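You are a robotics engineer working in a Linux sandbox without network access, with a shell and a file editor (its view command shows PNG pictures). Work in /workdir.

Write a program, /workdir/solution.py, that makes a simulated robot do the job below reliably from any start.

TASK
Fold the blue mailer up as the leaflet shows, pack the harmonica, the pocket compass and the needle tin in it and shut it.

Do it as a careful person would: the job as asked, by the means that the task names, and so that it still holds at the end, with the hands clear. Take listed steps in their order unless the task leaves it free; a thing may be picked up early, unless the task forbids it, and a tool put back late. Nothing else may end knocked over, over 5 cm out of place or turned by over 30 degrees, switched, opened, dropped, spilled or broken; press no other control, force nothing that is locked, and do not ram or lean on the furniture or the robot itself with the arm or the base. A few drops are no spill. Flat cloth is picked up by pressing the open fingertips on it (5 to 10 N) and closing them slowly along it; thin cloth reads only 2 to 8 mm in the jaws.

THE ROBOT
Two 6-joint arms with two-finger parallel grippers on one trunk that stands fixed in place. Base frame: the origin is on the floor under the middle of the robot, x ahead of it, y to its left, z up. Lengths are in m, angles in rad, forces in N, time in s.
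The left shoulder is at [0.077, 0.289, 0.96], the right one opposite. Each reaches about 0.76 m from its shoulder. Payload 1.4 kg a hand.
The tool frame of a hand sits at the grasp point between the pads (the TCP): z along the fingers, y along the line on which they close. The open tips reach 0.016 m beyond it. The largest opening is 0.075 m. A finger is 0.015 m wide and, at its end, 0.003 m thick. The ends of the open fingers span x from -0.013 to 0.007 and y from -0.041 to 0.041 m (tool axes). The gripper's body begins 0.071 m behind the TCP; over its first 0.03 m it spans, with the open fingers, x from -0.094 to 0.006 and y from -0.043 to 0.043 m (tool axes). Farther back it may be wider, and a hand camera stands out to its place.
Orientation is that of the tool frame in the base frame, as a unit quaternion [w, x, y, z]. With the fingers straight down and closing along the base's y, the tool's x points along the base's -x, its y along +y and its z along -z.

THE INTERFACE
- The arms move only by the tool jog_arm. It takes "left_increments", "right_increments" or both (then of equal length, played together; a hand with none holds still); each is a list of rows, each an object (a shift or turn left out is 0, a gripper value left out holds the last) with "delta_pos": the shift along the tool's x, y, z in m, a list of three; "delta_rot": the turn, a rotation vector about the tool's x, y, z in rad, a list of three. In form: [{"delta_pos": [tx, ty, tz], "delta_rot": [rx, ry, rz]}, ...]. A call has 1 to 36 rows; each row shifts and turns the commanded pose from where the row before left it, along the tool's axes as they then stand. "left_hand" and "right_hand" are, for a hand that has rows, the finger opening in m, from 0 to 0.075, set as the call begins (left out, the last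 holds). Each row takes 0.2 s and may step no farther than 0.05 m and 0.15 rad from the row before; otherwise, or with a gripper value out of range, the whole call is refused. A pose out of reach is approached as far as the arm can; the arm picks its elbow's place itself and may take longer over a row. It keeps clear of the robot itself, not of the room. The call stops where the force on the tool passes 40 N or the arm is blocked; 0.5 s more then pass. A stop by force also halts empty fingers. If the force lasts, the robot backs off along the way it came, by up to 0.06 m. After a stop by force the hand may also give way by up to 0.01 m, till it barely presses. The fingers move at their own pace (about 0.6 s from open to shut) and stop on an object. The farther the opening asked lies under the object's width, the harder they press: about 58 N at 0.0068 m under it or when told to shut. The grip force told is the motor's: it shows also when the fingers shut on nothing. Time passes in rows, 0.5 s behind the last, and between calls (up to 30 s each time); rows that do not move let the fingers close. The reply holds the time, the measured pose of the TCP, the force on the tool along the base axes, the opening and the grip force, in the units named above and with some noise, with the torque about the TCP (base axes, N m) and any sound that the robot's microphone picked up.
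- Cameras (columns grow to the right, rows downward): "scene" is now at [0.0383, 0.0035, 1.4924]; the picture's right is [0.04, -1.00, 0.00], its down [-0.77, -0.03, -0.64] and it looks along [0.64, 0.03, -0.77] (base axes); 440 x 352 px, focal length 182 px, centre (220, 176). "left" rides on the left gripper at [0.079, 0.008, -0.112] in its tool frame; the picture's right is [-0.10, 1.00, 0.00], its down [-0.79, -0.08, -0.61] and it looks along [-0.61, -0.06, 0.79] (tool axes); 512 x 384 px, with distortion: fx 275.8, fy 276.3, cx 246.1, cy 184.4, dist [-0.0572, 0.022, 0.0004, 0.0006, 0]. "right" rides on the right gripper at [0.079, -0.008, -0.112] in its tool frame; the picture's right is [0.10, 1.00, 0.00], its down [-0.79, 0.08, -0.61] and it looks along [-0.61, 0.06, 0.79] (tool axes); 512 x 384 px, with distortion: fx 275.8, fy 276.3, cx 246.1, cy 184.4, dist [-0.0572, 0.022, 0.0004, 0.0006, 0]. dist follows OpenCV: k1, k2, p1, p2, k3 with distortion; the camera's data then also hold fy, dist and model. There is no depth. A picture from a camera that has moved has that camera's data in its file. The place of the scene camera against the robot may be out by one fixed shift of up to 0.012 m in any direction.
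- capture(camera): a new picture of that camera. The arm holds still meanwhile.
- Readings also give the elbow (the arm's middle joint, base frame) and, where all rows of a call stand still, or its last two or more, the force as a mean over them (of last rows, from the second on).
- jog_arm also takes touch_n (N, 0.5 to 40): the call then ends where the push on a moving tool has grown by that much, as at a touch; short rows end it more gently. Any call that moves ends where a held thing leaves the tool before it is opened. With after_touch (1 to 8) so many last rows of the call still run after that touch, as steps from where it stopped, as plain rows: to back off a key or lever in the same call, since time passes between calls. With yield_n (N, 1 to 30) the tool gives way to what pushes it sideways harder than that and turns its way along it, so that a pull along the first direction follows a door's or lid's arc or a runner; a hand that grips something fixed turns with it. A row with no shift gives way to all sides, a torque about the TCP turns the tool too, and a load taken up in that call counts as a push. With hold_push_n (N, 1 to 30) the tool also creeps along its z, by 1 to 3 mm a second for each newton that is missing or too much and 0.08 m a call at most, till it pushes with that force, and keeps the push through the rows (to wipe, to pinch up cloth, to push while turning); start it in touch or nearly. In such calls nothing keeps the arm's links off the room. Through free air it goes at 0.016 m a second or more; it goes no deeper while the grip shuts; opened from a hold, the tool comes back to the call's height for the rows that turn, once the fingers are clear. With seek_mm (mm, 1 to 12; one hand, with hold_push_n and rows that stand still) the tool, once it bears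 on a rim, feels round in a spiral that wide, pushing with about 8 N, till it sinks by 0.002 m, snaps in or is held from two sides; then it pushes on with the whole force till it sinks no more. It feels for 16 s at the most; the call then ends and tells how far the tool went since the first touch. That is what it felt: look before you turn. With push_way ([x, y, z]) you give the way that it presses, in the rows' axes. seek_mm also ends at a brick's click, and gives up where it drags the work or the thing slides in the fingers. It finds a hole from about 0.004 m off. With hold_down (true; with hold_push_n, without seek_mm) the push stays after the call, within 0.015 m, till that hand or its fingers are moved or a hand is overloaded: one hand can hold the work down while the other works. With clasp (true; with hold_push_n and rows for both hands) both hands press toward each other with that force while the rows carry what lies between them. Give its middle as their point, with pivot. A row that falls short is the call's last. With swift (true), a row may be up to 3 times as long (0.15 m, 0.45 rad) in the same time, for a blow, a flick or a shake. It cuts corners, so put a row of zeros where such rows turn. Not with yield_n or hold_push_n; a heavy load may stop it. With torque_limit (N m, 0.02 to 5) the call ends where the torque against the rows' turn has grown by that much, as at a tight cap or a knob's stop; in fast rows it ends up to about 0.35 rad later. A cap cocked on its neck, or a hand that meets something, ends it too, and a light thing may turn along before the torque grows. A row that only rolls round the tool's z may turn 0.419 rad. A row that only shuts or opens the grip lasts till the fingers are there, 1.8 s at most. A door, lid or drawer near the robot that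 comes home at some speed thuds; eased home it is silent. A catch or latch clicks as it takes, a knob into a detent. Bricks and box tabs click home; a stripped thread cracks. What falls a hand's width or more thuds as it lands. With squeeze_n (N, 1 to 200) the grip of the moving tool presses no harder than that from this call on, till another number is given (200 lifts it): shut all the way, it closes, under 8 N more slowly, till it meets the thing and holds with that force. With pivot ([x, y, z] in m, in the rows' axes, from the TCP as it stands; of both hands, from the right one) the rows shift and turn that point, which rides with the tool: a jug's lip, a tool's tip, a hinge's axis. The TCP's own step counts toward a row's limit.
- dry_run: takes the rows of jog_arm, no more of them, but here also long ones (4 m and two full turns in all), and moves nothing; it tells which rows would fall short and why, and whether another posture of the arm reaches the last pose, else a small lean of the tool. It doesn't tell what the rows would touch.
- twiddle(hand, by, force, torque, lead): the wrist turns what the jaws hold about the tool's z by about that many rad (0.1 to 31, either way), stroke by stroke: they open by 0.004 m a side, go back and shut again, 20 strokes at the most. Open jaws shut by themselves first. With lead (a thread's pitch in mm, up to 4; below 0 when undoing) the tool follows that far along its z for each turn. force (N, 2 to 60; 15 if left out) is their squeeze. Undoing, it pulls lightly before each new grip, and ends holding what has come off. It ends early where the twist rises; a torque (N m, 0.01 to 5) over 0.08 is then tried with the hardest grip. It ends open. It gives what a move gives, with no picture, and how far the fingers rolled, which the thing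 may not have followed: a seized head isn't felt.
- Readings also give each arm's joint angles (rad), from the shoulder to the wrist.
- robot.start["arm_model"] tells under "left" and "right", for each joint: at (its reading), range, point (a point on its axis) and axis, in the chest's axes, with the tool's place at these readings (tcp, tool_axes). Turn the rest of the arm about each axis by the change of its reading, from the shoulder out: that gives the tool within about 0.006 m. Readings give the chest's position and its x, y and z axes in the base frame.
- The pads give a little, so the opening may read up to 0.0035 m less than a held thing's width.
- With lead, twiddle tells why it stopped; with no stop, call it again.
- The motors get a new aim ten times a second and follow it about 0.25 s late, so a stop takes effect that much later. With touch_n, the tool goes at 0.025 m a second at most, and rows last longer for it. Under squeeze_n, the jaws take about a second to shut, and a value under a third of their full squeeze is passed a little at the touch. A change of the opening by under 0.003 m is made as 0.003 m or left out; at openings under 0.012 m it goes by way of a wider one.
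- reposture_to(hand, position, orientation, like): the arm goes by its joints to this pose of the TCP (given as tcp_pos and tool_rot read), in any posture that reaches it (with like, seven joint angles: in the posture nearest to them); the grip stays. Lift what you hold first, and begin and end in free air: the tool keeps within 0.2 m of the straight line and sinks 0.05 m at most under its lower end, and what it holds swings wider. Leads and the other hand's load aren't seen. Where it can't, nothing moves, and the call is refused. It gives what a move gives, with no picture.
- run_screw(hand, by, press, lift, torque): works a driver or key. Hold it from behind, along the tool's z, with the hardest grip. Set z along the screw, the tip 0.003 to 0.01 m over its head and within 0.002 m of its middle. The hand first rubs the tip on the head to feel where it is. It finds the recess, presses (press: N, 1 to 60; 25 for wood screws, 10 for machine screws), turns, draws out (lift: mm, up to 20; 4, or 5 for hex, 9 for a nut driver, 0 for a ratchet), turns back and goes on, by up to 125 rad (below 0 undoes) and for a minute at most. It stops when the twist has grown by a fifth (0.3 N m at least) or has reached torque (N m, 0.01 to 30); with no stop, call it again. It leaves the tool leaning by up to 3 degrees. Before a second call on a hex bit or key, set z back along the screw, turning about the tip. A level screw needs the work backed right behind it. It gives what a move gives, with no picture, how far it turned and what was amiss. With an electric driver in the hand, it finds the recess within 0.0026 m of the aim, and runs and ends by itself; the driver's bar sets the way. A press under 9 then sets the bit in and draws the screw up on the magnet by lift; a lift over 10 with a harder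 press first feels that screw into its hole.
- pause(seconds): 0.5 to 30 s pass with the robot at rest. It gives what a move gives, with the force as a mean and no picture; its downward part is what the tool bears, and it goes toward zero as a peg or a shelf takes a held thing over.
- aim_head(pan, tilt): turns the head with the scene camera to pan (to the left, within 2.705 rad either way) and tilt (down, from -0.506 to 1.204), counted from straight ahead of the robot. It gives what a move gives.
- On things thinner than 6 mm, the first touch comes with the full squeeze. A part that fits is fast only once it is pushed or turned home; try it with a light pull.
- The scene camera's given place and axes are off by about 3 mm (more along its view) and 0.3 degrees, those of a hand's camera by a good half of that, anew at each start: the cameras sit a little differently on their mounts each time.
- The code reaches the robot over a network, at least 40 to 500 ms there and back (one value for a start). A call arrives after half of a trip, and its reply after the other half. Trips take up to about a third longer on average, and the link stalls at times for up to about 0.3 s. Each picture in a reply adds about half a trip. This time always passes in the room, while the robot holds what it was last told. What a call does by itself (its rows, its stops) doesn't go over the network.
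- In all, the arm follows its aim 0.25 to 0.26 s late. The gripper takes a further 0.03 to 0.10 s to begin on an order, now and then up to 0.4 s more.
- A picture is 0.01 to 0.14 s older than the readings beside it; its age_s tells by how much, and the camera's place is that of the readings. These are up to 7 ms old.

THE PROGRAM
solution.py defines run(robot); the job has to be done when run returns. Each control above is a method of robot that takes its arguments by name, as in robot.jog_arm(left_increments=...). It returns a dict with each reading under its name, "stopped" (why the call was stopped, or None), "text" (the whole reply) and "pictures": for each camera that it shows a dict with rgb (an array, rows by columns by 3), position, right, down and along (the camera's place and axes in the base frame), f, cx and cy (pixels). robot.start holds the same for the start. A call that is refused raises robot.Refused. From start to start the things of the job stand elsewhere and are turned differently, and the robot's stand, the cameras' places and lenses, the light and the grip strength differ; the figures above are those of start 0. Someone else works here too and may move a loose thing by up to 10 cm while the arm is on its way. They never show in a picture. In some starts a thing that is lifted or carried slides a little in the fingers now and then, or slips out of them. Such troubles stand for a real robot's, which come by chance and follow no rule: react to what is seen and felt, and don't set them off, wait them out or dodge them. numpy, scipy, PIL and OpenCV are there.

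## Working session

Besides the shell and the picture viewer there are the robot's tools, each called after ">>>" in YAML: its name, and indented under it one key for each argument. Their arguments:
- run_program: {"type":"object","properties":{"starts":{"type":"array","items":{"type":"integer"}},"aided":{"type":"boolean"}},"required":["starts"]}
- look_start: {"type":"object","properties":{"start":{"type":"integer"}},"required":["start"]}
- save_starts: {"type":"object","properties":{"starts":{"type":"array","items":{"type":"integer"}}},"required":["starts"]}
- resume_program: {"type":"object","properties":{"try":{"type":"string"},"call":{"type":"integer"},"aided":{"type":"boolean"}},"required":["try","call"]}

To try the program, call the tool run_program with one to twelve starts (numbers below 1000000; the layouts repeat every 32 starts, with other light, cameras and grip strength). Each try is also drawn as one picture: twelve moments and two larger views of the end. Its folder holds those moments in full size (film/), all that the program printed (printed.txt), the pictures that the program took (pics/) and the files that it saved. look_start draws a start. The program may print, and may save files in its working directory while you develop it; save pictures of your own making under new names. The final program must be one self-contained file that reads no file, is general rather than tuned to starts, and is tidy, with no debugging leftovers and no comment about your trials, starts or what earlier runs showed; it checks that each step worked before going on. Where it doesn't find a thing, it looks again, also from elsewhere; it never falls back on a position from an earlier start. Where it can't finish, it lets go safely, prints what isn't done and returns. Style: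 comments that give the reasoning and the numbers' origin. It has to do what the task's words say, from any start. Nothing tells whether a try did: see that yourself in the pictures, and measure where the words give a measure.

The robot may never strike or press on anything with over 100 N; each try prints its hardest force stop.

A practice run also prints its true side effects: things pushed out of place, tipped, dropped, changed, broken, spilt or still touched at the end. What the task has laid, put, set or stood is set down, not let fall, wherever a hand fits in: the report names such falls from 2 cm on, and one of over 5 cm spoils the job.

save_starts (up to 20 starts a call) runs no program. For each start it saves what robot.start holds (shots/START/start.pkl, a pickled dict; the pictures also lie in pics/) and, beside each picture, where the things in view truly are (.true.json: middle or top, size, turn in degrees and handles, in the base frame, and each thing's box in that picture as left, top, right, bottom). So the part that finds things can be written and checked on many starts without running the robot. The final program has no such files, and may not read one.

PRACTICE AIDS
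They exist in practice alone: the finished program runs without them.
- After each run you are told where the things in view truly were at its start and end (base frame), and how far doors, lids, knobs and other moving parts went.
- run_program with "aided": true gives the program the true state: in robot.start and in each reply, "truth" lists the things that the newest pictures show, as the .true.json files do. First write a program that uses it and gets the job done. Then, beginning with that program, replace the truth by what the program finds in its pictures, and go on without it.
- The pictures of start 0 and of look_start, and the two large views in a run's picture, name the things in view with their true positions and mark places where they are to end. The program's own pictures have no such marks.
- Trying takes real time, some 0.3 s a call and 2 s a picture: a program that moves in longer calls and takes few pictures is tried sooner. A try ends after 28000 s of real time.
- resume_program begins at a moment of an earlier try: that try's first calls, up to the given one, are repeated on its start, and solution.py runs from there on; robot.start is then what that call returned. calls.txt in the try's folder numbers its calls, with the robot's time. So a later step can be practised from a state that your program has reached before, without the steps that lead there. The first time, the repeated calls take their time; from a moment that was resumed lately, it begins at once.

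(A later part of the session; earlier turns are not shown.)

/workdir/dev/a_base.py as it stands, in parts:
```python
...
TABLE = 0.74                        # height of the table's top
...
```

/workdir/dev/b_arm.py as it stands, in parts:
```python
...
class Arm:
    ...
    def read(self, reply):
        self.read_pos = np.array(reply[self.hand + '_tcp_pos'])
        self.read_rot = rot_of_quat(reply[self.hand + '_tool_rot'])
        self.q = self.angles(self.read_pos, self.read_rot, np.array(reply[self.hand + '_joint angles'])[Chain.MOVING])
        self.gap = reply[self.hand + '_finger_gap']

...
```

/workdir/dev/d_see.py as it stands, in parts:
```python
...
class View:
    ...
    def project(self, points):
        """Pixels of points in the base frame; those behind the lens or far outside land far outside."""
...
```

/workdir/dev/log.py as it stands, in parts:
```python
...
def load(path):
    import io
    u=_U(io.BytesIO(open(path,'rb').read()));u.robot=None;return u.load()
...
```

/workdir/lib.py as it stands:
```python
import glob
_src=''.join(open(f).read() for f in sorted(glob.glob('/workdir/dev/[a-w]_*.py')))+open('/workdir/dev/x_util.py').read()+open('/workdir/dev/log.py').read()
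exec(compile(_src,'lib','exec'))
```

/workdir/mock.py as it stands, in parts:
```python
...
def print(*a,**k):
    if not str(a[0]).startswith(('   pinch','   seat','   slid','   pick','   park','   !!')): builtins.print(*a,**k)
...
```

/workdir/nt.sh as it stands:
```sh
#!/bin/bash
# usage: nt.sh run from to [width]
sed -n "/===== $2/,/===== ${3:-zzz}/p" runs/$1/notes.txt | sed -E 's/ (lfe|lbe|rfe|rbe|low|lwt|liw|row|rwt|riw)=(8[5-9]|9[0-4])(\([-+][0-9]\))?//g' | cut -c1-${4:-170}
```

```bash
cd /workdir && ls runs/088_start80/ | grep -v "^m\|state_" | head -40; cat dev/log.py; grep -n "^110[3-9]\|^111\|^1120" runs/088_start80/log.txt | cut -c1-260
```

```text
calls.txt
f0089.pk
film
film.png
log.txt
notes.txt
pics
printed.txt
s0095.pk
s0117.pk
s0121.pk
s0141.pk
s1103.pk
s1120.pk
solution.py

import pickle as _pickle, base64 as _b64, zlib as _zlib, traceback as _tb
class Logged:
    """dev only: counts calls"""
    def __init__(s, robot, n=0):
        s.r = robot; s.start = robot.start; s.Refused = robot.Refused; s.n = n; s.last = robot.start; s.truth = {}
    def __getattr__(s, n):
        if n.startswith('__'): raise AttributeError(n)
        f = getattr(s.r, n)
        def g(**k):
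            s.n += 1
            r = f(**k); s.last = r
            for t in r.get('truth', []): s.truth[t['name']] = t
            if 'left_ft_force' in r:
                import sys
                f_ = sys._getframe(1); who = []
                while f_ and len(who) < 12:
                    if f_.f_code.co_name not in ('send', 'follow', 'run', '<genexpr>', 'hook'): who.append('%s:%d' % (f_.f_code.co_name, f_.f_lineno))
                    if f_.f_code.co_name in ('main', 'work'): break
                    f_ = f_.f_back
                with open('log.txt', 'a') as o:
                    o.write('%d %.1f %s%s L%s %.1f R%s %.1f %s\n' % (s.n, r['t'], 'l' * ('left_increments' in k), 'r' * ('right_increments' in k), np.round(r['left_ft_force']).astype(int), r['left_finger_gap'] * 1e3,
                            np.round(r['right_ft_force']).astype(int), r['right_finger_gap'] * 1e3, '<'.join(who[:3])))
            return r
        return g
def _dump(o):
    if isinstance(o, (Arm, Body, Camera, Mailer, Chain, Job)) or type(o).__name__ in ('Thing',):
        return o
class _P(_pickle.Pickler):
    def persistent_id(s, o):
        if isinstance(o, Logged): return 'robot'
        if isinstance(o, type) and globals().get(o.__name__) is o and o.__module__ == __name__: return 'cls:' + o.__name__
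class _U(_pickle.Unpickler):
    def persistent_load(s, k):
        return s.robot if k == 'robot' else globals()[k[4:]]
def checkpoint(job, name):
    import io
    f = io.BytesIO(); _P(f).dump(job)
    n = job.body.robot.n
    open('state_%s.txt' % name, 'w').write('%d %s' % (n, _b64.b64encode(_zlib.compress(f.getvalue())).decode()))
    note('== checkpoint', name, 't', job.body.robot.last.get('t'))
def keep(name,obj):
    import io
    f=io.BytesIO();_P(f).dump(obj);open(name+'.pk','wb').write(f.getvalue())
def load(path):
    import io
    u=_U(io.BytesIO(open(path,'rb').read()));u.robot=None;return u.load()
def _gs(s):
    d={k:v for k,v in s.__dict__.items() if k not in('blueness','cardness','tints')};d['rgb']=cv2.imencode('.png',s.rgb)[1];d['hidden']=cv2.imencode('.png',s.hidden)[1];return d
def _ss(s,d):
    s.__dict__.update(d);s.rgb=cv2.imdecode(d['rgb'],1)
    if 'hidden' in d: s.hidden=cv2.imdecode(d['hidden'],0)
View.__getstate__=_gs;View.__setstate__=_ss
def run(robot):
    import io
    if RESUME:
        raw, tries = robot, []
        for entry in RESUME:
            n, blob = entry.split()
            robot = Logged(raw, int(n))
            u = _U(io.BytesIO(_zlib.decompress(_b64.b64decode(blob)))); u.robot = robot
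            job = u.load()
            tries.append((sum(np.linalg.norm(a.read_pos - raw.start[a.hand + '_tcp_pos']) for a in job.arms) if 'left_tcp_pos' in raw.start else 0, job, robot))
        _, job, robot = min(tries, key=lambda t: t[0])
    else:
        robot = Logged(robot); job = Job(robot)
    global ROBOT; ROBOT = robot
    global print
    import builtins;_print=builtins.print
    def print(*a,file=None,**k):
        if file is None: note(*a)
        else: _print(*a,file=file,**k)
    try: main(job)
    except Trouble as e:
        t='TROUBLE %s @ %s'%(e,'<'.join('%s:%d'%(f.name,f.lineno) for f in _tb.extract_tb(e.__traceback__)[:1:-1]));note(t);_print(t)
    else: _print('all steps done')
85:111 140.0 r L[-1  0  1] 75.0 R[0 0 0] 26.5 set_down:1463<lay:1476<put_away:1500
914:1104 1318.8 r L[-1  1  1] 30.0 R[1 0 1] 50.8 take:1431<pick:1419<pack:1547
915:1105 1319.6 r L[0 0 0] 30.0 R[0 0 0] 50.8 rest:425<settle:429<take:1432
916:1106 1320.5 r L[0 1 1] 30.0 R[ 1  1 -2] 50.8 rest:425<settle:437<take:1432
917:1107 1321.6 r L[0 1 0] 30.0 R[-1  1 -1] 50.8 rest:425<settle:437<take:1432
918:1108 1322.6 r L[0 0 0] 30.0 R[ 0  0 -2] 50.8 rest:425<settle:437<take:1432
919:1109 1324.2 r L[ 0  0 -1] 30.0 R[-2  1  0] 50.8 take:1433<pick:1419<pack:1547
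920:1110 1325.0 r L[0 0 0] 30.0 R[-1  0  0] 50.8 rest:425<settle:429<take:1434
921:1111 1326.0 r L[0 0 1] 30.0 R[0 0 1] 50.8 rest:425<settle:437<take:1434
922:1112 1327.5 r L[0 0 1] 30.0 R[0 0 0] 15.8 rest:425<take:1436<pick:1419
923:1113 1328.3 r L[0 0 0] 30.0 R[-1  0  0] 0.0 take:1437<pick:1419<pack:1547
924:1114 1329.3 r L[-1 -1  0] 30.0 R[0 0 1] 0.0 ease:1224<let_go:1228<take:1439
925:1115 1330.7 r L[ 0  1 -1] 30.0 R[-1  0  1] 50.8 rest:425<let_go:1229<take:1439
926:1116 1332.5 r L[-1  1  0] 30.0 R[ 0  0 -1] 50.8 let_go:1231<take:1439<pick:1419
927:1117 1333.2 r L[-1  0  0] 30.0 R[ 0  0 -1] 50.8 travel:1203<pick:1413<pack:1547
928:1118 1334.0 r L[0 0 1] 30.0 R[ 0 -1 -1] 50.8 rest:425<settle:429<pick:1414
929:1119 1335.0 r L[0 1 0] 30.0 R[-2  0 -1] 50.8 rest:425<settle:437<pick:1414
```

```bash
cd /workdir && cat dev/f_room.py && cat dev/x_util.py | sed -n 1,129p | cut -c1-220
```

```text
# ================================================================================= seeing the table and the things

def tints_of(view, mailer=None):
    """Log ratios red/green and green/blue, less the wood's, and log brightness; NaN on the robot and the mailer."""
    red, green, blue = np.moveaxis(np.log(cv2.GaussianBlur(view.rgb.astype(np.float32), (0, 0), 0.7) + 8), 2, 0)
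    tints = np.dstack([red - green, green - blue, green])
    tints[cv2.dilate(view.hidden | (view.shadow(mailer) if mailer else 0), np.ones((5, 5), np.uint8)) > 0] = np.nan
    wood = tints[tints[..., 0] + tints[..., 1] > 0.3]
    return tints - (np.median(wood, 0) if len(wood) else np.zeros(3, np.float32))


def mosaic(views, layers, *plane):
    """One layer for each view, laid onto a level plane; their median drops what only one of them shows."""
    tops = np.sort([view.from_above(layer, *plane, np.nan, steep=True) for view, layer in zip(views, layers)], 0)
    count = np.isfinite(tops).sum(0)[None]
    lower, upper = np.maximum(count - 1, 0) // 2, count // 2 % len(tops)
    return (np.take_along_axis(tops, lower, 0) + np.take_along_axis(tops, upper, 0))[0] / 2


def disc(radius):
    return cv2.getStructuringElement(cv2.MORPH_ELLIPSE, (2 * radius + 1,) * 2)


def edges_of(tints, least):
    """Each edge in a picture as a complex number: its angle is twice that of the normal, whichever side is darker,
    and its size nears 1 where the step per pixel passes least. Colour counts more than brightness."""
    along_x, along_y = (cv2.Sobel(tints * np.float32([2.5, 1.5, 1]), -1, *order) / 8 for order in ((0, 1), (1, 0)))
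    slope = along_x + 1j * along_y
    return (slope ** 2).sum(2) * (1 / ((np.abs(slope) ** 2).sum(2) + least ** 2))


class Thing:
    """One of the things to pack, with its sizes (mm) as measured in pictures. It is known by a patch on its top: the
    harmonica's steel cover, the compass's dial, the tin's red lid. patch is its length, width and corner radius; tint
    mixes the two log ratios to about 1 on it and 0 on wood."""
    HEIGHT = 0.016   # all three are 16 or 17 mm high

    def __init__(self, name, length, width, tint, patch):
        self.name, self.length, self.width = name, length * MM, width * MM
        self.tint, self.patch = np.float32([*tint, 0]), patch
        self.round = length == width
        self.opening = self.width + 0.024   # for taking it: 12 mm to spare on either side
        self.pos, self.yaw = None, 0.0   # on the table; of a round thing, yaw is where its loop points

    def search(self, views, tints, middle, half, step, yaws, allowed=None, floor=TABLE, on_wood=True):
        """Score, place and turn of the best match. Each sixth of the patch's outline has to show. On wood, each sixth
        should also have the tint and none of the rim around it, and farther out there should be nothing: a copper
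        can's top looks like the dial. Colour alone would not do, as steel mirrors the room and glare washes it out."""
        size = int((self.patch[0] / 2 + 28) * MM / step) + 1
        half = np.round(np.array(half) / step) * step
        plane = middle, half + size * step, step, floor + self.HEIGHT
        colour = np.nan_to_num(mosaic(views, [layer @ self.tint for layer in tints], *plane))
        edges = np.array([edges_of(view.from_above(layer, *plane, (np.nan,) * 3, steep=True), 0.012 + 8 * step)
                          for view, layer in zip(views, tints)])
        edges = np.nansum(edges, 0) / np.maximum(np.isfinite(edges).sum(0), 1)
        clutter, colour = np.abs(edges) + 2 * np.clip(-colour - 0.8, 0, 1), np.clip(colour, -0.3, 1.5)
        grid = np.moveaxis(np.mgrid[-size:size + 1, -size:size + 1], 0, 2) * step / MM
        corner, radius, best = np.array(self.patch[:2]) / 2, self.patch[2], (-np.inf,)

        def mean(image, area, factor=1.0):
            return cv2.filter2D(np.float32(image), -1, np.float32(area * factor / area.sum()))[size:-size, size:-size]

        for yaw in [self.yaw] if self.round else yaws:
            local = grid @ rot_z(yaw)[:2, :2]
            beyond = np.abs(local) - corner + radius
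            outside = np.linalg.norm(np.maximum(beyond, 0), axis=2) + np.minimum(beyond.max(2), 0) - radius   # mm
            bearing = np.arctan2(local[..., 1] / corner[1], local[..., 0] / corner[0])
            sixths = np.round(bearing / (60 * DEG)) % 6 == np.arange(6)[:, None, None]
            normal = 2 * np.arctan2(*np.gradient(outside)[::-1])
            line = [mean(edges.real, part, np.cos(normal)) + mean(edges.imag, part, np.sin(normal))
                    for part in np.exp(-0.5 * (outside / max(1.2, 0.6 * step / MM)) ** 2) * sixths]
            score = (np.min(line, 0) + np.mean(line, 0)) / 2
            if on_wood:
                within = np.clip(0.5 - outside * MM / step, 0, 1)
                face = [mean(colour, part) for part in within * sixths]
                rim = [mean(colour, part) for part in (1 - within) * (outside < 8) * sixths]
                score += np.clip(np.min(face, 0) - np.max(rim, 0) + np.mean(face, 0) - np.mean(rim, 0), -2, 1.6) / 4
                score -= 0.7 * mean(clutter, (outside > 16) & (outside < 27))
            places = middle - half + np.moveaxis(np.indices(score.shape), 0, 2) * step
            if allowed:
                score = score * allowed(places)
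            if score.max() > best[0]:
                best = score.max(), places[np.unravel_index(score.argmax(), score.shape)], yaw
        return best

    def find_loop(self, view, tints):
        """The brass loop is the yellowest spot 2 to 5 mm outside the case; it sits half way up."""
        turns = np.arange(-180, 180, 5)
        ring = [[(*self.pos, TABLE + 0.009) + rot_z(a) @ (r * MM, 0, 0) for r in (26, 27.5, 29)] for a in turns]
        pixels = view.project(np.array(ring))
        yellow = np.nan_to_num(tints[..., 1] - tints[..., 0])
        yellow = map_coordinates(yellow, [pixels[..., 1], pixels[..., 0]], order=1).mean(1)
        self.yaw = turns[(yellow - np.minimum(np.roll(yellow, 4), np.roll(yellow, -4)).clip(0) * 2).argmax()]

    def cloud(self):
        spots = np.mgrid[-1:1:9j, -1:1:5j].reshape(2, -1).T
        spots = spots[np.linalg.norm(spots, axis=1) <= 1.1] if self.round else spots
        spots = self.pos + spots * (self.length / 2, self.width / 2) @ rot_z(self.yaw)[:2, :2].T
        return np.c_[spots, np.full(len(spots), TABLE + 0.014)]

    def discs(self, pos, yaw):
        """Its footprint at a place, as a row of discs (x, y, radius)."""
        reach = (self.length - self.width) / 2
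        spine = np.linspace(-reach, reach, 5)[:, None] * rot_z(yaw)[:2, 0]
        return np.c_[pos + spine, np.full(5, self.width / 2 + 0.005)]


def things_to_pack():
    return [Thing('harmonica', 100, 27, (-5, 0), (88, 25, 2)),
            Thing('pocket compass', 48, 48, (-5, 0), (42, 42, 21)),
            Thing('needle tin', 48, 36, (3, -3), (48, 36, 3))]


class Table:
    """The bare wood around the mailer, as a grid of cells over all that the arms can reach."""
    MIDDLE, HALF, CELL = np.array([0.5, 0.0]), np.array([0.39, 0.75]), 0.005

    def __init__(self, views, tints, mailer):
        sharp = mosaic(views, [self.sharpness(layer) for layer in tints], self.MIDDLE, self.HALF, self.CELL, TABLE)
        self.places = self.MIDDLE - self.HALF + np.moveaxis(np.indices(sharp.shape), 0, 2) * self.CELL
        self.plain, self.seed = sharp < 0.4, self.cell(mailer.point((20, 0, 0)))
        # The front edge is the first row, from the mailer toward the robot, that is mostly twice as sharp as the grain.
        rows = np.ma.median(np.ma.masked_invalid(sharp[:, 50:250]), 1).filled(1)
        row = np.nonzero(rows[:self.seed[0]] > 2 * rows[self.seed[0]:self.seed[0] + 20].min())[0].max(initial=0)
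        self.edge = self.places[row, 0, 0]
        self.plain |= self.distance(mailer.cloud()) < 0.02
        self.plain[:row + 1] = False
        self.flood(0.02)

    @staticmethod
    def sharpness(tints):
        """Whatever stands on the table has sharp edges in colour or brightness; the grain and the glare have none."""
        steps = cv2.morphologyEx(np.nan_to_num(tints), cv2.MORPH_GRADIENT, disc(2)) @ np.float32([2, 0, 1])
        return np.where(cv2.dilate(np.isnan(tints[..., 0]).astype(np.uint8), disc(2)), np.float32('nan'), steps)

    def cell(self, points):
        cells = np.round((np.asarray(points)[..., :2] - self.places[0, 0]) / self.CELL).astype(int)
        return tuple(np.moveaxis(np.clip(cells, 0, np.array(self.places.shape[:2]) - 1), -1, 0))

    def distance(self, points):
        """For each cell, how far it is from the nearest of these points."""
        mask = np.ones(self.places.shape[:2], np.uint8)
        mask[self.cell(points)] = 0
        return cv2.distanceTransform(mask, cv2.DIST_L2, 5) * self.CELL

    def flood(self, radius):
        """Bare is what a disc can reach from the mailer, specks aside. All beyond that is clutter."""
        size = round(radius / self.CELL)
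        _, parts, stats, _ = cv2.connectedComponentsWithStats((~self.plain).astype(np.uint8))
        plain = (self.plain | (stats[:, cv2.CC_STAT_AREA] < 30)[parts]).astype(np.uint8)
        _, parts = cv2.connectedComponents(cv2.erode(plain, disc(size)))
        self.bare = cv2.dilate((parts == parts[self.seed]).astype(np.uint8), disc(size + size // 4)) & plain > 0
        self.off_bare = self.distance(self.places[self.bare])
        clutter = ~self.bare & (self.places[..., 0] > self.edge + 0.03)
        self.off_clutter = self.distance(self.places[clutter])
        # For the hands: the radio kit far on the right is 0.1 m high, the leaflet and the wall are taller.
        foot = self.places[clutter & (self.off_bare < 0.06)][::3]
        self.cloud = np.vstack([np.c_[foot, np.full(len(foot), TABLE + z)][(foot[:, 1] > -0.38) | (z < 0.11)]
                                for z in np.arange(0.01, 0.3, 0.03)])

    def take_out(self, things):
        """The things will move, so they don't count as clutter; a wider disc then keeps out of the kit's gaps."""
        for thing in things:
            near = self.distance(thing.discs(thing.pos, thing.yaw)) < thing.width / 2 + 0.03
            self.plain |= near & (self.places[..., 0] > self.edge)
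        self.seed = self.cell((self.edge + 0.15, self.places[self.seed][1]))
        self.flood(0.06)

    def near_bare(self, points):
        return self.off_bare[self.cell(points)] < 0.045

    def room(self, points):
        """How far points are from the wall, the leaflet and the kit."""
        return self.off_clutter[self.cell(points)]

import sys as _sys, builtins as _bi
np.set_printoptions(precision=1,suppress=True,linewidth=200)
SHOW=();KEEP=True;WATCHING=None;LAST={}
def C(a): return np.cos(a*DEG)
def S(a): return np.sin(a*DEG)
def caller(skip=2,n=2):
    f=_sys._getframe(skip);who=[]
    while f and len(who)<n and f.f_code.co_name not in('main','run'):
        if f.f_code.co_name not in('approach','fold_of','<lambda>','measure','bend','steer','follow','rest','steps','dry','step','row','hook','logged'): who.append(f.f_code.co_name)
        f=f.f_back
    return '<'.join(who)
def short(k): return ''.join(w[0] for w in k.split())
def tfolds(): return {t['name'][12:]:t['now'] for t in ROBOT.truth.values() if 'now' in t and t['name'].startswith('blue mailer ')}
def ang(*names):
    T={short(k):v for k,v in tfolds().items()}
    return ' '.join('%s=%.0f'%(n,T[n]) for n in (names or T) if n in T and (names or abs(T[n])>2))
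def tmailer(M):
    m=ROBOT.truth['blue mailer']
    y=(m['yaw']+90-M.yaw+90)%180-90+M.yaw
    return Mailer(m['centre'][0],m['centre'][1],y,{**M.folds,**tfolds()})
def overlay(view,M,name=None,k=2):
    im=cv2.resize(view.rgb[:,:,::-1].copy(),None,fx=k,fy=k,interpolation=cv2.INTER_CUBIC)
    for n,p in PANELS.items():
        e=np.roll(p.outline,-1,axis=0)
        rim=np.concatenate([np.linspace(a,b,6,endpoint=False) for a,b in zip(p.outline,e)])
        px=view.project(M.point(rim+UP*CARD/2,n))
        cv2.polylines(im,[np.round((np.clip(px,-3e3,3e3)+.5)*k*8-4).astype(np.int32)],True,(0,255,255),1,cv2.LINE_AA,3)
    if view.marks is not None:
        for p in view.marks[2]: cv2.circle(im,tuple(np.round((p+.5)*k*8-4).astype(int).tolist()),10,(0,0,255),-1,cv2.LINE_AA,3)
    if view.camera.arm: im=im[::-1,::-1].copy()
    if name: cv2.imwrite(name,im)
    return im
def note(*a):
    if type(globals().get('ROBOT')).__name__!='Logged': return
    with open('notes.txt','a') as o: _bi.print(ROBOT.n,*a,file=o)
def after(owner,name):
    """call f(result, *args, **kw) after owner.name"""
    def deco(f):
        old=owner[name] if isinstance(owner,dict) else getattr(owner,name)
        def hook(*a,**k):
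            r=old(*a,**k);f(r,*a,**k);return r
        if isinstance(owner,dict): owner[name]=hook
        else: setattr(owner,name,hook)
    return deco
@after(globals(),'scan')
def _(r,prior,views,doubts): LAST['scan']=prior,views,doubts
@after(Worker,'measure')
def _(r,J,*a,**k):
    if 'scan' not in LAST: return
    prior,views,doubts=LAST.pop('scan');M=J.box;w,c=sum(v.misfit(M) for v in views);misfit=w/max(c,1);who=caller();T=None
    if not ROBOT.truth:
        note('M',who,'%.0f %.0f %.1f'%(M.x*1e3,M.y*1e3,M.yaw),' '.join('%s=%.0f'%(short(k),v) for k,v in M.folds.items() if abs(v)>3),'misfit %.2f'%misfit)
    else:
        T=tmailer(M);off=getattr(J,'off',np.zeros(2));T=T.moved(T.x+off[0],T.y+off[1],T.yaw)
        e=M.state()-T.state();p=prior.state()-T.state()
        note('M',who,'err %.0f %.0f %.1f (prior %.0f %.0f %.1f)'%(e[0]*1e3,e[1]*1e3,e[2],p[0]*1e3,p[1]*1e3,p[2]),
         ' '.join('%s=%.0f%s'%(short(k),T.folds[k],'(%+.0f)'%d if abs(d)>2.5 else '') for k,d in zip(CREASES,e[3:]) if abs(T.folds[k])>3 or abs(d)>2.5),'misfit %.2f'%misfit)
    if KEEP: keep('m%04d'%ROBOT.n,dict(views=views,prior=prior,doubts=doubts,est=M,truth=T,who=who))
@after(Body,'send')
def _(r,body,*a,**k):
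    t=ROBOT.last.get('text','')
    if r or 'heard' in t: note('   >>',caller(),(r or '')[:90],*re.findall(r'heard: .*',t))
@after(Body,'follow')
def _(r,body,*ways,**k):
    if not WATCHING or not ROBOT.truth or not any(w in caller(2,4) for w in WATCHING): return
    J=JJ;arm=ways[0].arm;J.look(arm);Q=J.box.frame()[0].T
    note('  w',caller(2,1),ang(*SHOW),'box',(J.box.local(tmailer(J.box).point((0,0,0))+np.r_[J.off,0])[:2]).round(),'%.1f'%(ROBOT.truth['blue mailer']['centre'][2]*1e3-741),'| at %s push %s lag %s gap %.1f'%(J.box.local(
@after(Thing,'search')
def _(r,thing,views,*a,**k): LAST['search']=r;LAST['view']=views[0];LAST.setdefault('all',[]).append((thing.name,r[0]))
def tthing(J,thing):
    t=ROBOT.truth[thing.name];pos=np.array(t['centre'][:2])+getattr(J,'off',0)
    if thing.round: return pos-0.003*rot_z(t['yaw']+90)[:2,0],wrap(t['yaw']+90)
    return pos,(t['yaw']+90)%180-90
@after(Packer,'spot')
def _(r,J,arm,thing):
    score,pos,yaw=LAST['search'];T=tthing(J,thing) if thing.name in ROBOT.truth else None
    note('S',thing.name,'%.2f'%score,*(((pos-T[0])*1e3,round(wrap(thing.yaw-T[1])) if thing.round else round((yaw-T[1]+90)%180-90)) if T else (pos*1e3,yaw)))
    if KEEP: keep('s%04d'%ROBOT.n,dict(view=LAST['view'],box=J.box,name=thing.name,truth=T))
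@after(Packer,'find_things')
def _(r,J,things,views,tints):
    note('   found',*['%s %.2f %s'%(n,s,None if t.pos is None else t.pos*1e3) for (n,s),t in zip(LAST['all'][-len(things):],things)])
    if ROBOT.truth:
        if not hasattr(J,'off'): J.off=np.array([J.box.x,J.box.y])-ROBOT.truth['blue mailer']['centre'][:2];note('off',J.off*1e3)
        note('F',*[(short(t.name),None if t.pos is None else ((t.pos-tthing(J,t)[0])*1e3).round()) for t in things if t.name in ROBOT.truth])
    if KEEP: keep('f%04d'%ROBOT.n,dict(views=views,box=J.box,truth={t.name:tthing(J,t) for t in things if t.name in ROBOT.truth}))
@after(Packer,'offset')
def _(r,J,arm,thing):
    t='';pos,rot=arm.pose(tip=np.array(GRASP)*MM);way=unit(cross(rot[:,1],UP))
    if thing.name in ROBOT.truth: t='true %.1f z %.1f'%((tthing(J,thing)[0]-pos[:2])@way[:2]*1e3,(ROBOT.truth[thing.name]['centre'][2]-pos[2])*1e3)
    note('H',thing.name,'%.2f %.1f'%(LAST['search'][0],r*1e3),t)
@after(Packer,'in_box')
def _(r,J,arm,thing):
    score,seen,yaw=LAST['search'];t=''
    if thing.name in ROBOT.truth: t='true %s'%tmailer(J.box).local(np.array(ROBOT.truth[thing.name]['centre']))
    note('B',thing.name,'%.2f'%score,J.box.local(np.r_[seen,TABLE])[:2],yaw,t)
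    if KEEP: keep('b%04d'%ROBOT.n,dict(view=LAST['view'],box=J.box,name=thing.name))
@after(Packer,'take')
def _(r,J,arm,thing,*a): note('   take',thing.name,arm.hand,r,'gap %.1f'%(arm.gap*1e3))
@after(Packer,'lay')
def _(r,J,pos,yaw): note('   laid',pos*1e3)
@after(Packer,'rake')
def _(r,J,thing): note('   raked',thing.name)
@after(Holder,'close_on')
def _(r,J,arm,name): note('   pinch',name,arm.hand,'%.1f'%(arm.gap*1e3))
@after(Folder,'seat')
def _(r,J,arm,*a): note('   seat',a,r)
@after(Placer,'choose_places')
def _(r,J): note('   edge %.3f'%J.table.edge,np.round(np.array([J.crosswise,J.lengthwise])[:,:2]*1e3).tolist())
NAMES='take_stock lay_out start_front fold_back fold_front right_ears left_ears right_side left_side harmonica compass tin left_wing right_wing tuck shut'.split()
def TROUBLED(e):
    t='%d trouble: %r @ %s'%(ROBOT.n,e,'<'.join('%s:%d'%(f.name,f.lineno) for f in _tb.extract_tb(e.__traceback__)[:0:-1] if f.name!='hook'));note(t)
    _bi.print(t[:150])
_withdraw=Job.withdraw
def withdraw(J):
    try: _withdraw(J)
    except Exception as e: TROUBLED(e);raise
Job.withdraw=withdraw
def steps(J,last=None):
    for i,(text,creases,step,*args) in list(enumerate(J.steps()))[getattr(J,'done',0):]:
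        def logged(*a):
            try: step(*a)
            except Exception as e: TROUBLED(e);raise
        name=NAMES[i];note('=====',name)
        failure=J.insist(creases,logged,*args)
        if failure is not None: raise Trouble('gave up %s: %r'%(name,failure))
        J.done=i+1
        checkpoint(J,name)
        if name==last: break
```

```bash
cd /workdir && cat > t_s.py <<'EOF'
exec(open('lib.py').read())
import sys
ims=[]
for p in sys.argv[1:]:
    d=load(p);v=d['view'];im=v.rgb[:,:,::-1].copy();print(p,d['truth'])
    px=v.project(np.array([[*d['truth'][0],TABLE+0.016]]))[0];cv2.circle(im,tuple(np.round(px).astype(int).tolist()),3,(0,0,255),-1)
    im[v.hidden>0]=(im[v.hidden>0]*0.6).astype(np.uint8)
    ims.append(cv2.resize(im[::-1,::-1],None,fx=1.5,fy=1.5))
cv2.imwrite('v/a.png',np.hstack(ims))
EOF
python3 t_s.py runs/088_start80/s1103.pk runs/088_start80/s1120.pk
```

```text
runs/088_start80/s1103.pk (array([ 0.4, -0.4]), -12.0)
runs/088_start80/s1120.pk (array([ 0.4, -0.5]), -12.0)
```

View /workdir/v/a.png

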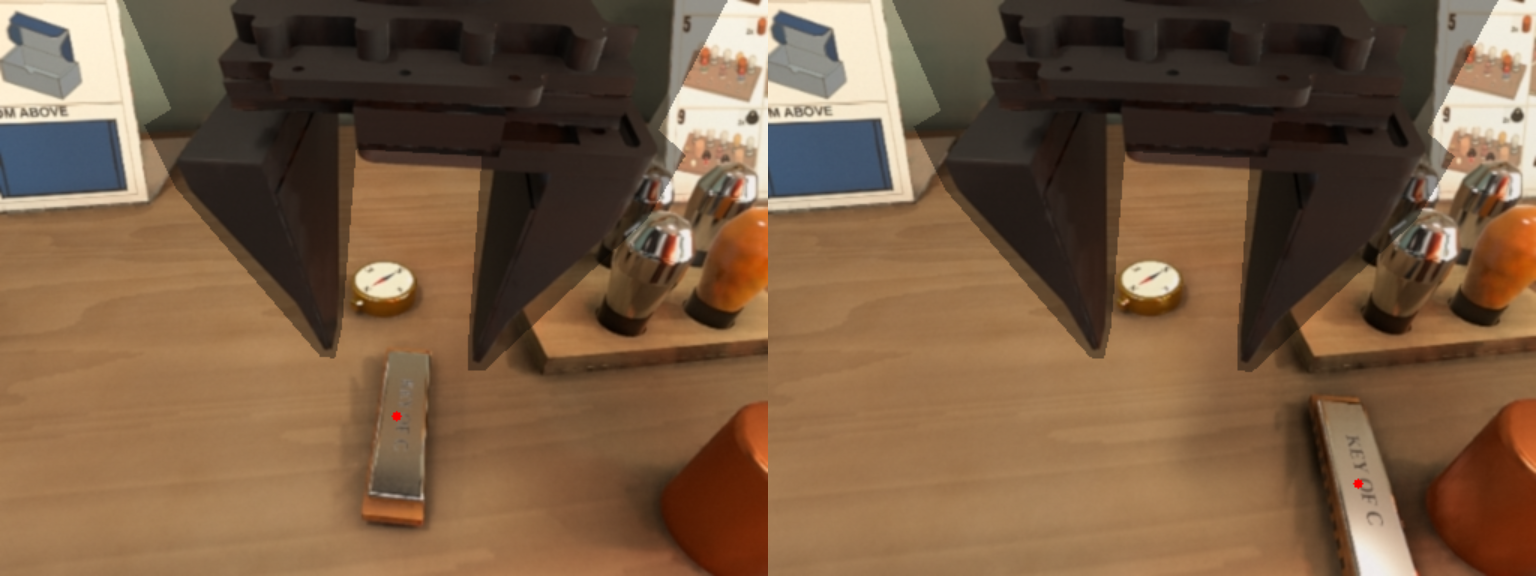

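```bash
cd /workdir && ./nt.sh 088_start65 right_side left_side 200 | head -60; echo; ./nt.sh 088_start80 right_side left_side 200 | head -30; echo; ./nt.sh 088_start82 right_side left_side 200 | head -20
```

```text
723 ===== right_side
728 M hover<pinch err -1 -1 -0.3 (prior -2 -0 -0.3) fw=88(+3) bw=72 l=-10 tf=18(+3)(+10) misfit 0.02
737    pinch left back ear left 2.1
745 M tilt_up<fold_side err -2 2 -0.4 (prior -2 -1 -3.3) fw=88 bw=89 l=-10 tf=18 misfit 0.00
780 M true_front<fold_side err -4 4 -0.8 (prior -1 1 0.6) fw=88 bw=91 l=-10 tf=18(+7) row=40 misfit 0.01
791 M roll_in<fold_side err -5 3 -0.5 (prior -21 11 -10.8) fw=71(+18) bw=91 l=-10(+4) tf=18(+3) lbe=81(+10)(+10) row=40(-3) rwt=1(-3) misfit 0.02
797 M roll_in<fold_side err -4 -1 -0.6 (prior -5 3 -0.5) fw=71(+21) bw=91 l=-10(+3) tf=18(+5) lbe=81(+10)(+12) row=40 misfit 0.02
824    >> roll_in<fold_side stopped in row 3 (right hand): the held thing left the tool; the commanded pose is now the
834    seat (48, 8, 0.3) False
842    seat (48, 5, 0.5) False
843    >> seat<<genexpr> stopped in row 3 (right hand): the held thing left the tool; the commanded pose is now the
852    seat (48, 12, 0.3) False
860    seat (48, 8, 0) False
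869 M check<fold_side err -3 1 -0.4 (prior -2 -5 0.4) fw=71(+23) bw=89 l=-10(+3) tf=18 lbe=83(+9)(+12) row=52 rwt=38(+50) riw=73(+29) misfit 0.03
869 869 trouble: Trouble('the right outer wall stands at 53 degrees only') @ check:2168<fold_side:2262
881 M insist err -2 -0 -0.8 (prior -3 1 -0.4) fw=71(+7) bw=89 l=-10 tf=18(+5) lbe=83(+13)(+12) row=52 rwt=38(+15) riw=73(+30) misfit 0.02
886 M hover<pinch err -3 2 -0.8 (prior -2 -0 -0.8) fw=71(+10) bw=89 l=-10 tf=18(+8) lbe=83(+14) row=52 rwt=38(+9) riw=73(+34) misfit 0.02
895    pinch left back ear left 2.1
903 M true_front<fold_side err -5 4 -0.8 (prior -5 -1 -0.8) fw=71(+4) bw=91 l=-10 tf=18(+3) row=52 rwt=38(-19) riw=73(+25) misfit 0.03
912 M roll_in<fold_side err -5 0 -0.3 (prior -11 4 -4.8) fw=92(-5) bw=92 l=-10(-3) tf=18(+3) row=51 rwt=37(-16) riw=73(+24) misfit 0.02
918 M roll_in<fold_side err -5 -1 -0.3 (prior -5 0 -0.3) fw=92(-5) bw=92 l=-10(-3) tf=18(+4) row=51 rwt=37(-18) riw=73(+17) misfit 0.01
947    seat (48, 8, 0.3) False
955    seat (48, 5, 0.5) False
956    >> seat<<genexpr> stopped in row 3 (right hand): the held thing left the tool; the commanded pose is now the
965    seat (48, 12, 0.3) False
966    >> seat<<genexpr> stopped in row 3 (right hand): the held thing left the tool; the commanded pose is now the
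975    seat (48, 8, 0) False
984 M check<fold_side err -2 -2 0.1 (prior -3 -5 1.7) fw=88(-3) bw=89 l=-10(-3) tf=18(+8) row=52 rwt=41(+56) riw=73(+16) misfit 0.02
984 984 trouble: Trouble('the right outer wall stands at 49 degrees only') @ check:2168<fold_side:2262
996 M insist err -2 -1 -0.4 (prior -2 -2 0.1) fw=88(-5) bw=89 l=-10(-3) tf=18(+8)(+11) row=52 rwt=41(+12) riw=73(+26) misfit 0.01
1001 M hover<pinch err -3 2 -0.6 (prior -2 -1 -0.4) fw=88 bw=89 l=-10 tf=18(+8)(+14) row=52 rwt=41(+8) riw=73(+26) misfit 0.01
1010    pinch left back ear left 2.1
1018 M true_front<fold_side err -4 4 -0.4 (prior -3 3 -0.6) fw=88 bw=90 l=-10 tf=18(+7) row=52 rwt=40(-18) riw=73(+21) misfit 0.01
1027 M roll_in<fold_side err -5 1 -1.0 (prior -17 6 -8.4) fw=88 bw=91 l=-10 tf=18(+6) lbe=83(+7) row=51 rwt=40(-16) riw=73(+21) rlw=-0(+3) misfit 0.02
1033 M roll_in<fold_side err -4 -0 -0.7 (prior -5 1 -1.0) fw=88 bw=91 l=-10 tf=18(+5) lbe=83(+7) llw=-0(-3) row=51 rwt=40(-14) riw=73(+19) misfit 0.01
1062    seat (48, 8, 0.3) False
1063    >> seat<<genexpr> stopped in row 3 (right hand): the held thing left the tool; the commanded pose is now the
1072    seat (48, 5, 0.5) False
1080    seat (48, 12, 0.3) False
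1081    >> seat<<genexpr> stopped in row 3 (right hand): the held thing left the tool; the commanded pose is now the
1090    seat (48, 8, 0) False
1099 M check<fold_side err -3 1 -0.1 (prior 2 -6 4.3) fw=88(-3) bw=89 l=-10 tf=18(+6)(+10) llw=-0(-4)(+15) row=56(-4) rwt=42(+46) riw=74(+27) misfit 0.02
1099 1099 trouble: Trouble('the right outer wall stands at 52 degrees only') @ check:2168<fold_side:2262
1111 M insist err -1 1 -0.2 (prior -3 1 -0.1) fw=88(-4) bw=89 l=-10 tf=18(+6)(+11)(+16) row=52 rwt=41(+15) riw=74(+38) misfit 0.01
1117 M hover<pinch err -2 2 -0.4 (prior -1 1 -0.2) fw=88(-5) bw=89 l=-10 tf=18(+8)(+12)(+10) row=52 rwt=41(+10) riw=74(+40) misfit 0.01
1126    pinch left back ear left 2.1
1133 M true_front<fold_side err -4 3 -0.9 (prior -2 3 -1.4) fw=88(-9) bw=90 l=-10 tf=18(+5)(+10) row=51 rwt=41(-17) riw=73(+32) misfit 0.01
1144 M roll_in<fold_side err -5 1 -0.4 (prior -17 4 -7.9) fw=88 bw=90 l=-10 tf=18(+9) lbe=82(+8) row=51 rwt=41(-20) riw=73(+24) rlw=-0(+4) misfit 0.02
1150 M roll_in<fold_side err -4 1 -0.1 (prior -5 1 -0.4) fw=88(+3) bw=90 l=-10 tf=18(+8) lbe=82(+8) row=51 rwt=41(-17) riw=73(+21) rlw=-0(+3) misfit 0.00
1175    >> seat<<genexpr>  heard: click
1179    seat (48, 8, 0.3) True
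1188 M check<fold_side err -2 2 -0.2 (prior -6 -2 -2.1) fw=89 bw=90 l=-10 tf=18(+5) lbe=80(+11) llw=-0(-3) misfit 0.01
1188 == checkpoint right_side t None
1188 ===== left_side

754 ===== right_side
760 M hover<pinch err 1 0 -0.2 (prior -0 -1 0.1) fw=86(+3) bw=71 l=-5 tf=17(-3) rbe=82(+5) misfit 0.03
770    pinch left back ear left 2.2
778 M tilt_up<fold_side err -0 1 0.1 (prior -0 2 -1.2) fw=86(+3) bw=90 l=-5 tf=17 llw=-0(-3) rbe=82(+10) misfit 0.01
814 M true_front<fold_side err -1 3 0.1 (prior -5 2 0.1) fw=86(+7) bw=91 l=-5 tf=17(+8) llw=-0(-3) row=42 misfit 0.02
824 M roll_in<fold_side err -4 1 0.1 (prior -15 8 -7.9) fw=86 bw=91 l=-5 tf=17(+9) lbe=83(+8) llw=-0(-3) row=42 misfit 0.02
830 M roll_in<fold_side err -4 2 0.2 (prior -4 1 0.1) fw=86 bw=91 l=-5 tf=17(+5) lbe=83(+8) llw=-0(-3)(+12) row=42 misfit 0.02
863    seat (48, 8, 0.3) False
871    seat (48, 5, 0.5) False
879    seat (48, 12, 0.3) False
880    >> seat<<genexpr> stopped in row 3 (right hand): the held thing left the tool; the commanded pose is now the
889    seat (48, 8, 0) False
898 M check<fold_side err -1 -4 0.9 (prior -3 -5 3.2) fw=86(-4) bw=86 l=-5 tf=17(+9) rbe=84(+12) row=58(+5) rwt=44(+44) riw=74(+28) rlw=0(-5) misfit 0.04
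898 898 trouble: Trouble('the right outer wall stands at 63 degrees only') @ check:2168<fold_side:2262
910 M insist err 1 -1 0.7 (prior -1 -4 0.9) fw=86(-7) bw=86 l=-5 tf=17(+5)(+11) rbe=84(+12) row=52 rwt=41(+3) riw=66(+17) misfit 0.04
916 M hover<pinch err 2 1 0.5 (prior 1 -1 0.7) fw=86(-7) bw=86 l=-5 tf=17(+11) rbe=84(+14) row=52 rwt=41 riw=66(+24) misfit 0.03
926    pinch left back ear left 2.2
933 M true_front<fold_side err -2 1 -0.3 (prior 3 3 -3.5) fw=86(-8) bw=90 l=-5 tf=17(+15) row=50 rwt=41(-19) riw=66(+17) misfit 0.03
944 M roll_in<fold_side err -1 -1 0.4 (prior -9 0 -4.3) fw=93(-4) bw=90 l=-5 tf=17 lfe=81(+6) lbe=82(+8)(+11) row=50 rwt=41(-17) riw=66(+14) rlw=0(+3) misfit 0.02
950 M roll_in<fold_side err -1 -1 0.6 (prior -1 -1 0.4) fw=93(-3) bw=90 l=-5 tf=17 lfe=81(+6) lbe=82(+8)(+11) row=50 rwt=41(-15) riw=66(+12) misfit 0.01
978    >> seat<<genexpr>  heard: click
978    seat (48, 8, 0.3) True
987 M check<fold_side err -1 1 -0.1 (prior -4 -2 -2.4) fw=89(-3) bw=91 l=-5 tf=17(+5) lfe=76 lbe=79(+11) misfit 0.02
987 == checkpoint right_side t None
987 ===== left_side

739 ===== right_side
745 M hover<pinch err 1 1 0.3 (prior 0 0 0.4) fw=88(+4) bw=70 l=-8 tf=18 misfit 0.03
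753    pinch left back ear left 2.1
761 M tilt_up<fold_side err -1 -0 0.2 (prior 3 -0 -2.7) fw=87(+3) bw=88 l=-8 tf=18(+4)(+10) misfit 0.01
794 M true_front<fold_side err -2 3 -0.0 (prior -2 1 0.2) fw=87(+4) bw=87 l=-8 tf=18(+7) row=42 misfit 0.02
803 M roll_in<fold_side err -5 2 -0.9 (prior -11 6 -5.0) fw=88 bw=87 l=-8 tf=18(+8)(+13) row=42(-3) misfit 0.02
809 M roll_in<fold_side err -5 1 0.3 (prior -5 2 0.1) fw=88 bw=87 l=-8 tf=18(+8)(+17) row=42(-4) rwt=1(+3) misfit 0.02
836    >> roll_in<fold_side stopped in row 3 (right hand): the held thing left the tool; the commanded pose is now the
842    >> seat<<genexpr>  heard: click
846    seat (48, 8, 0.3) True
855 M check<fold_side err -1 2 0.0 (prior -9 0 -2.7) fw=88(-4) bw=89 l=-8 tf=18(+6) lbe=82(+10)(+14) misfit 0.03
855 == checkpoint right_side t None
855 ===== left_side
```

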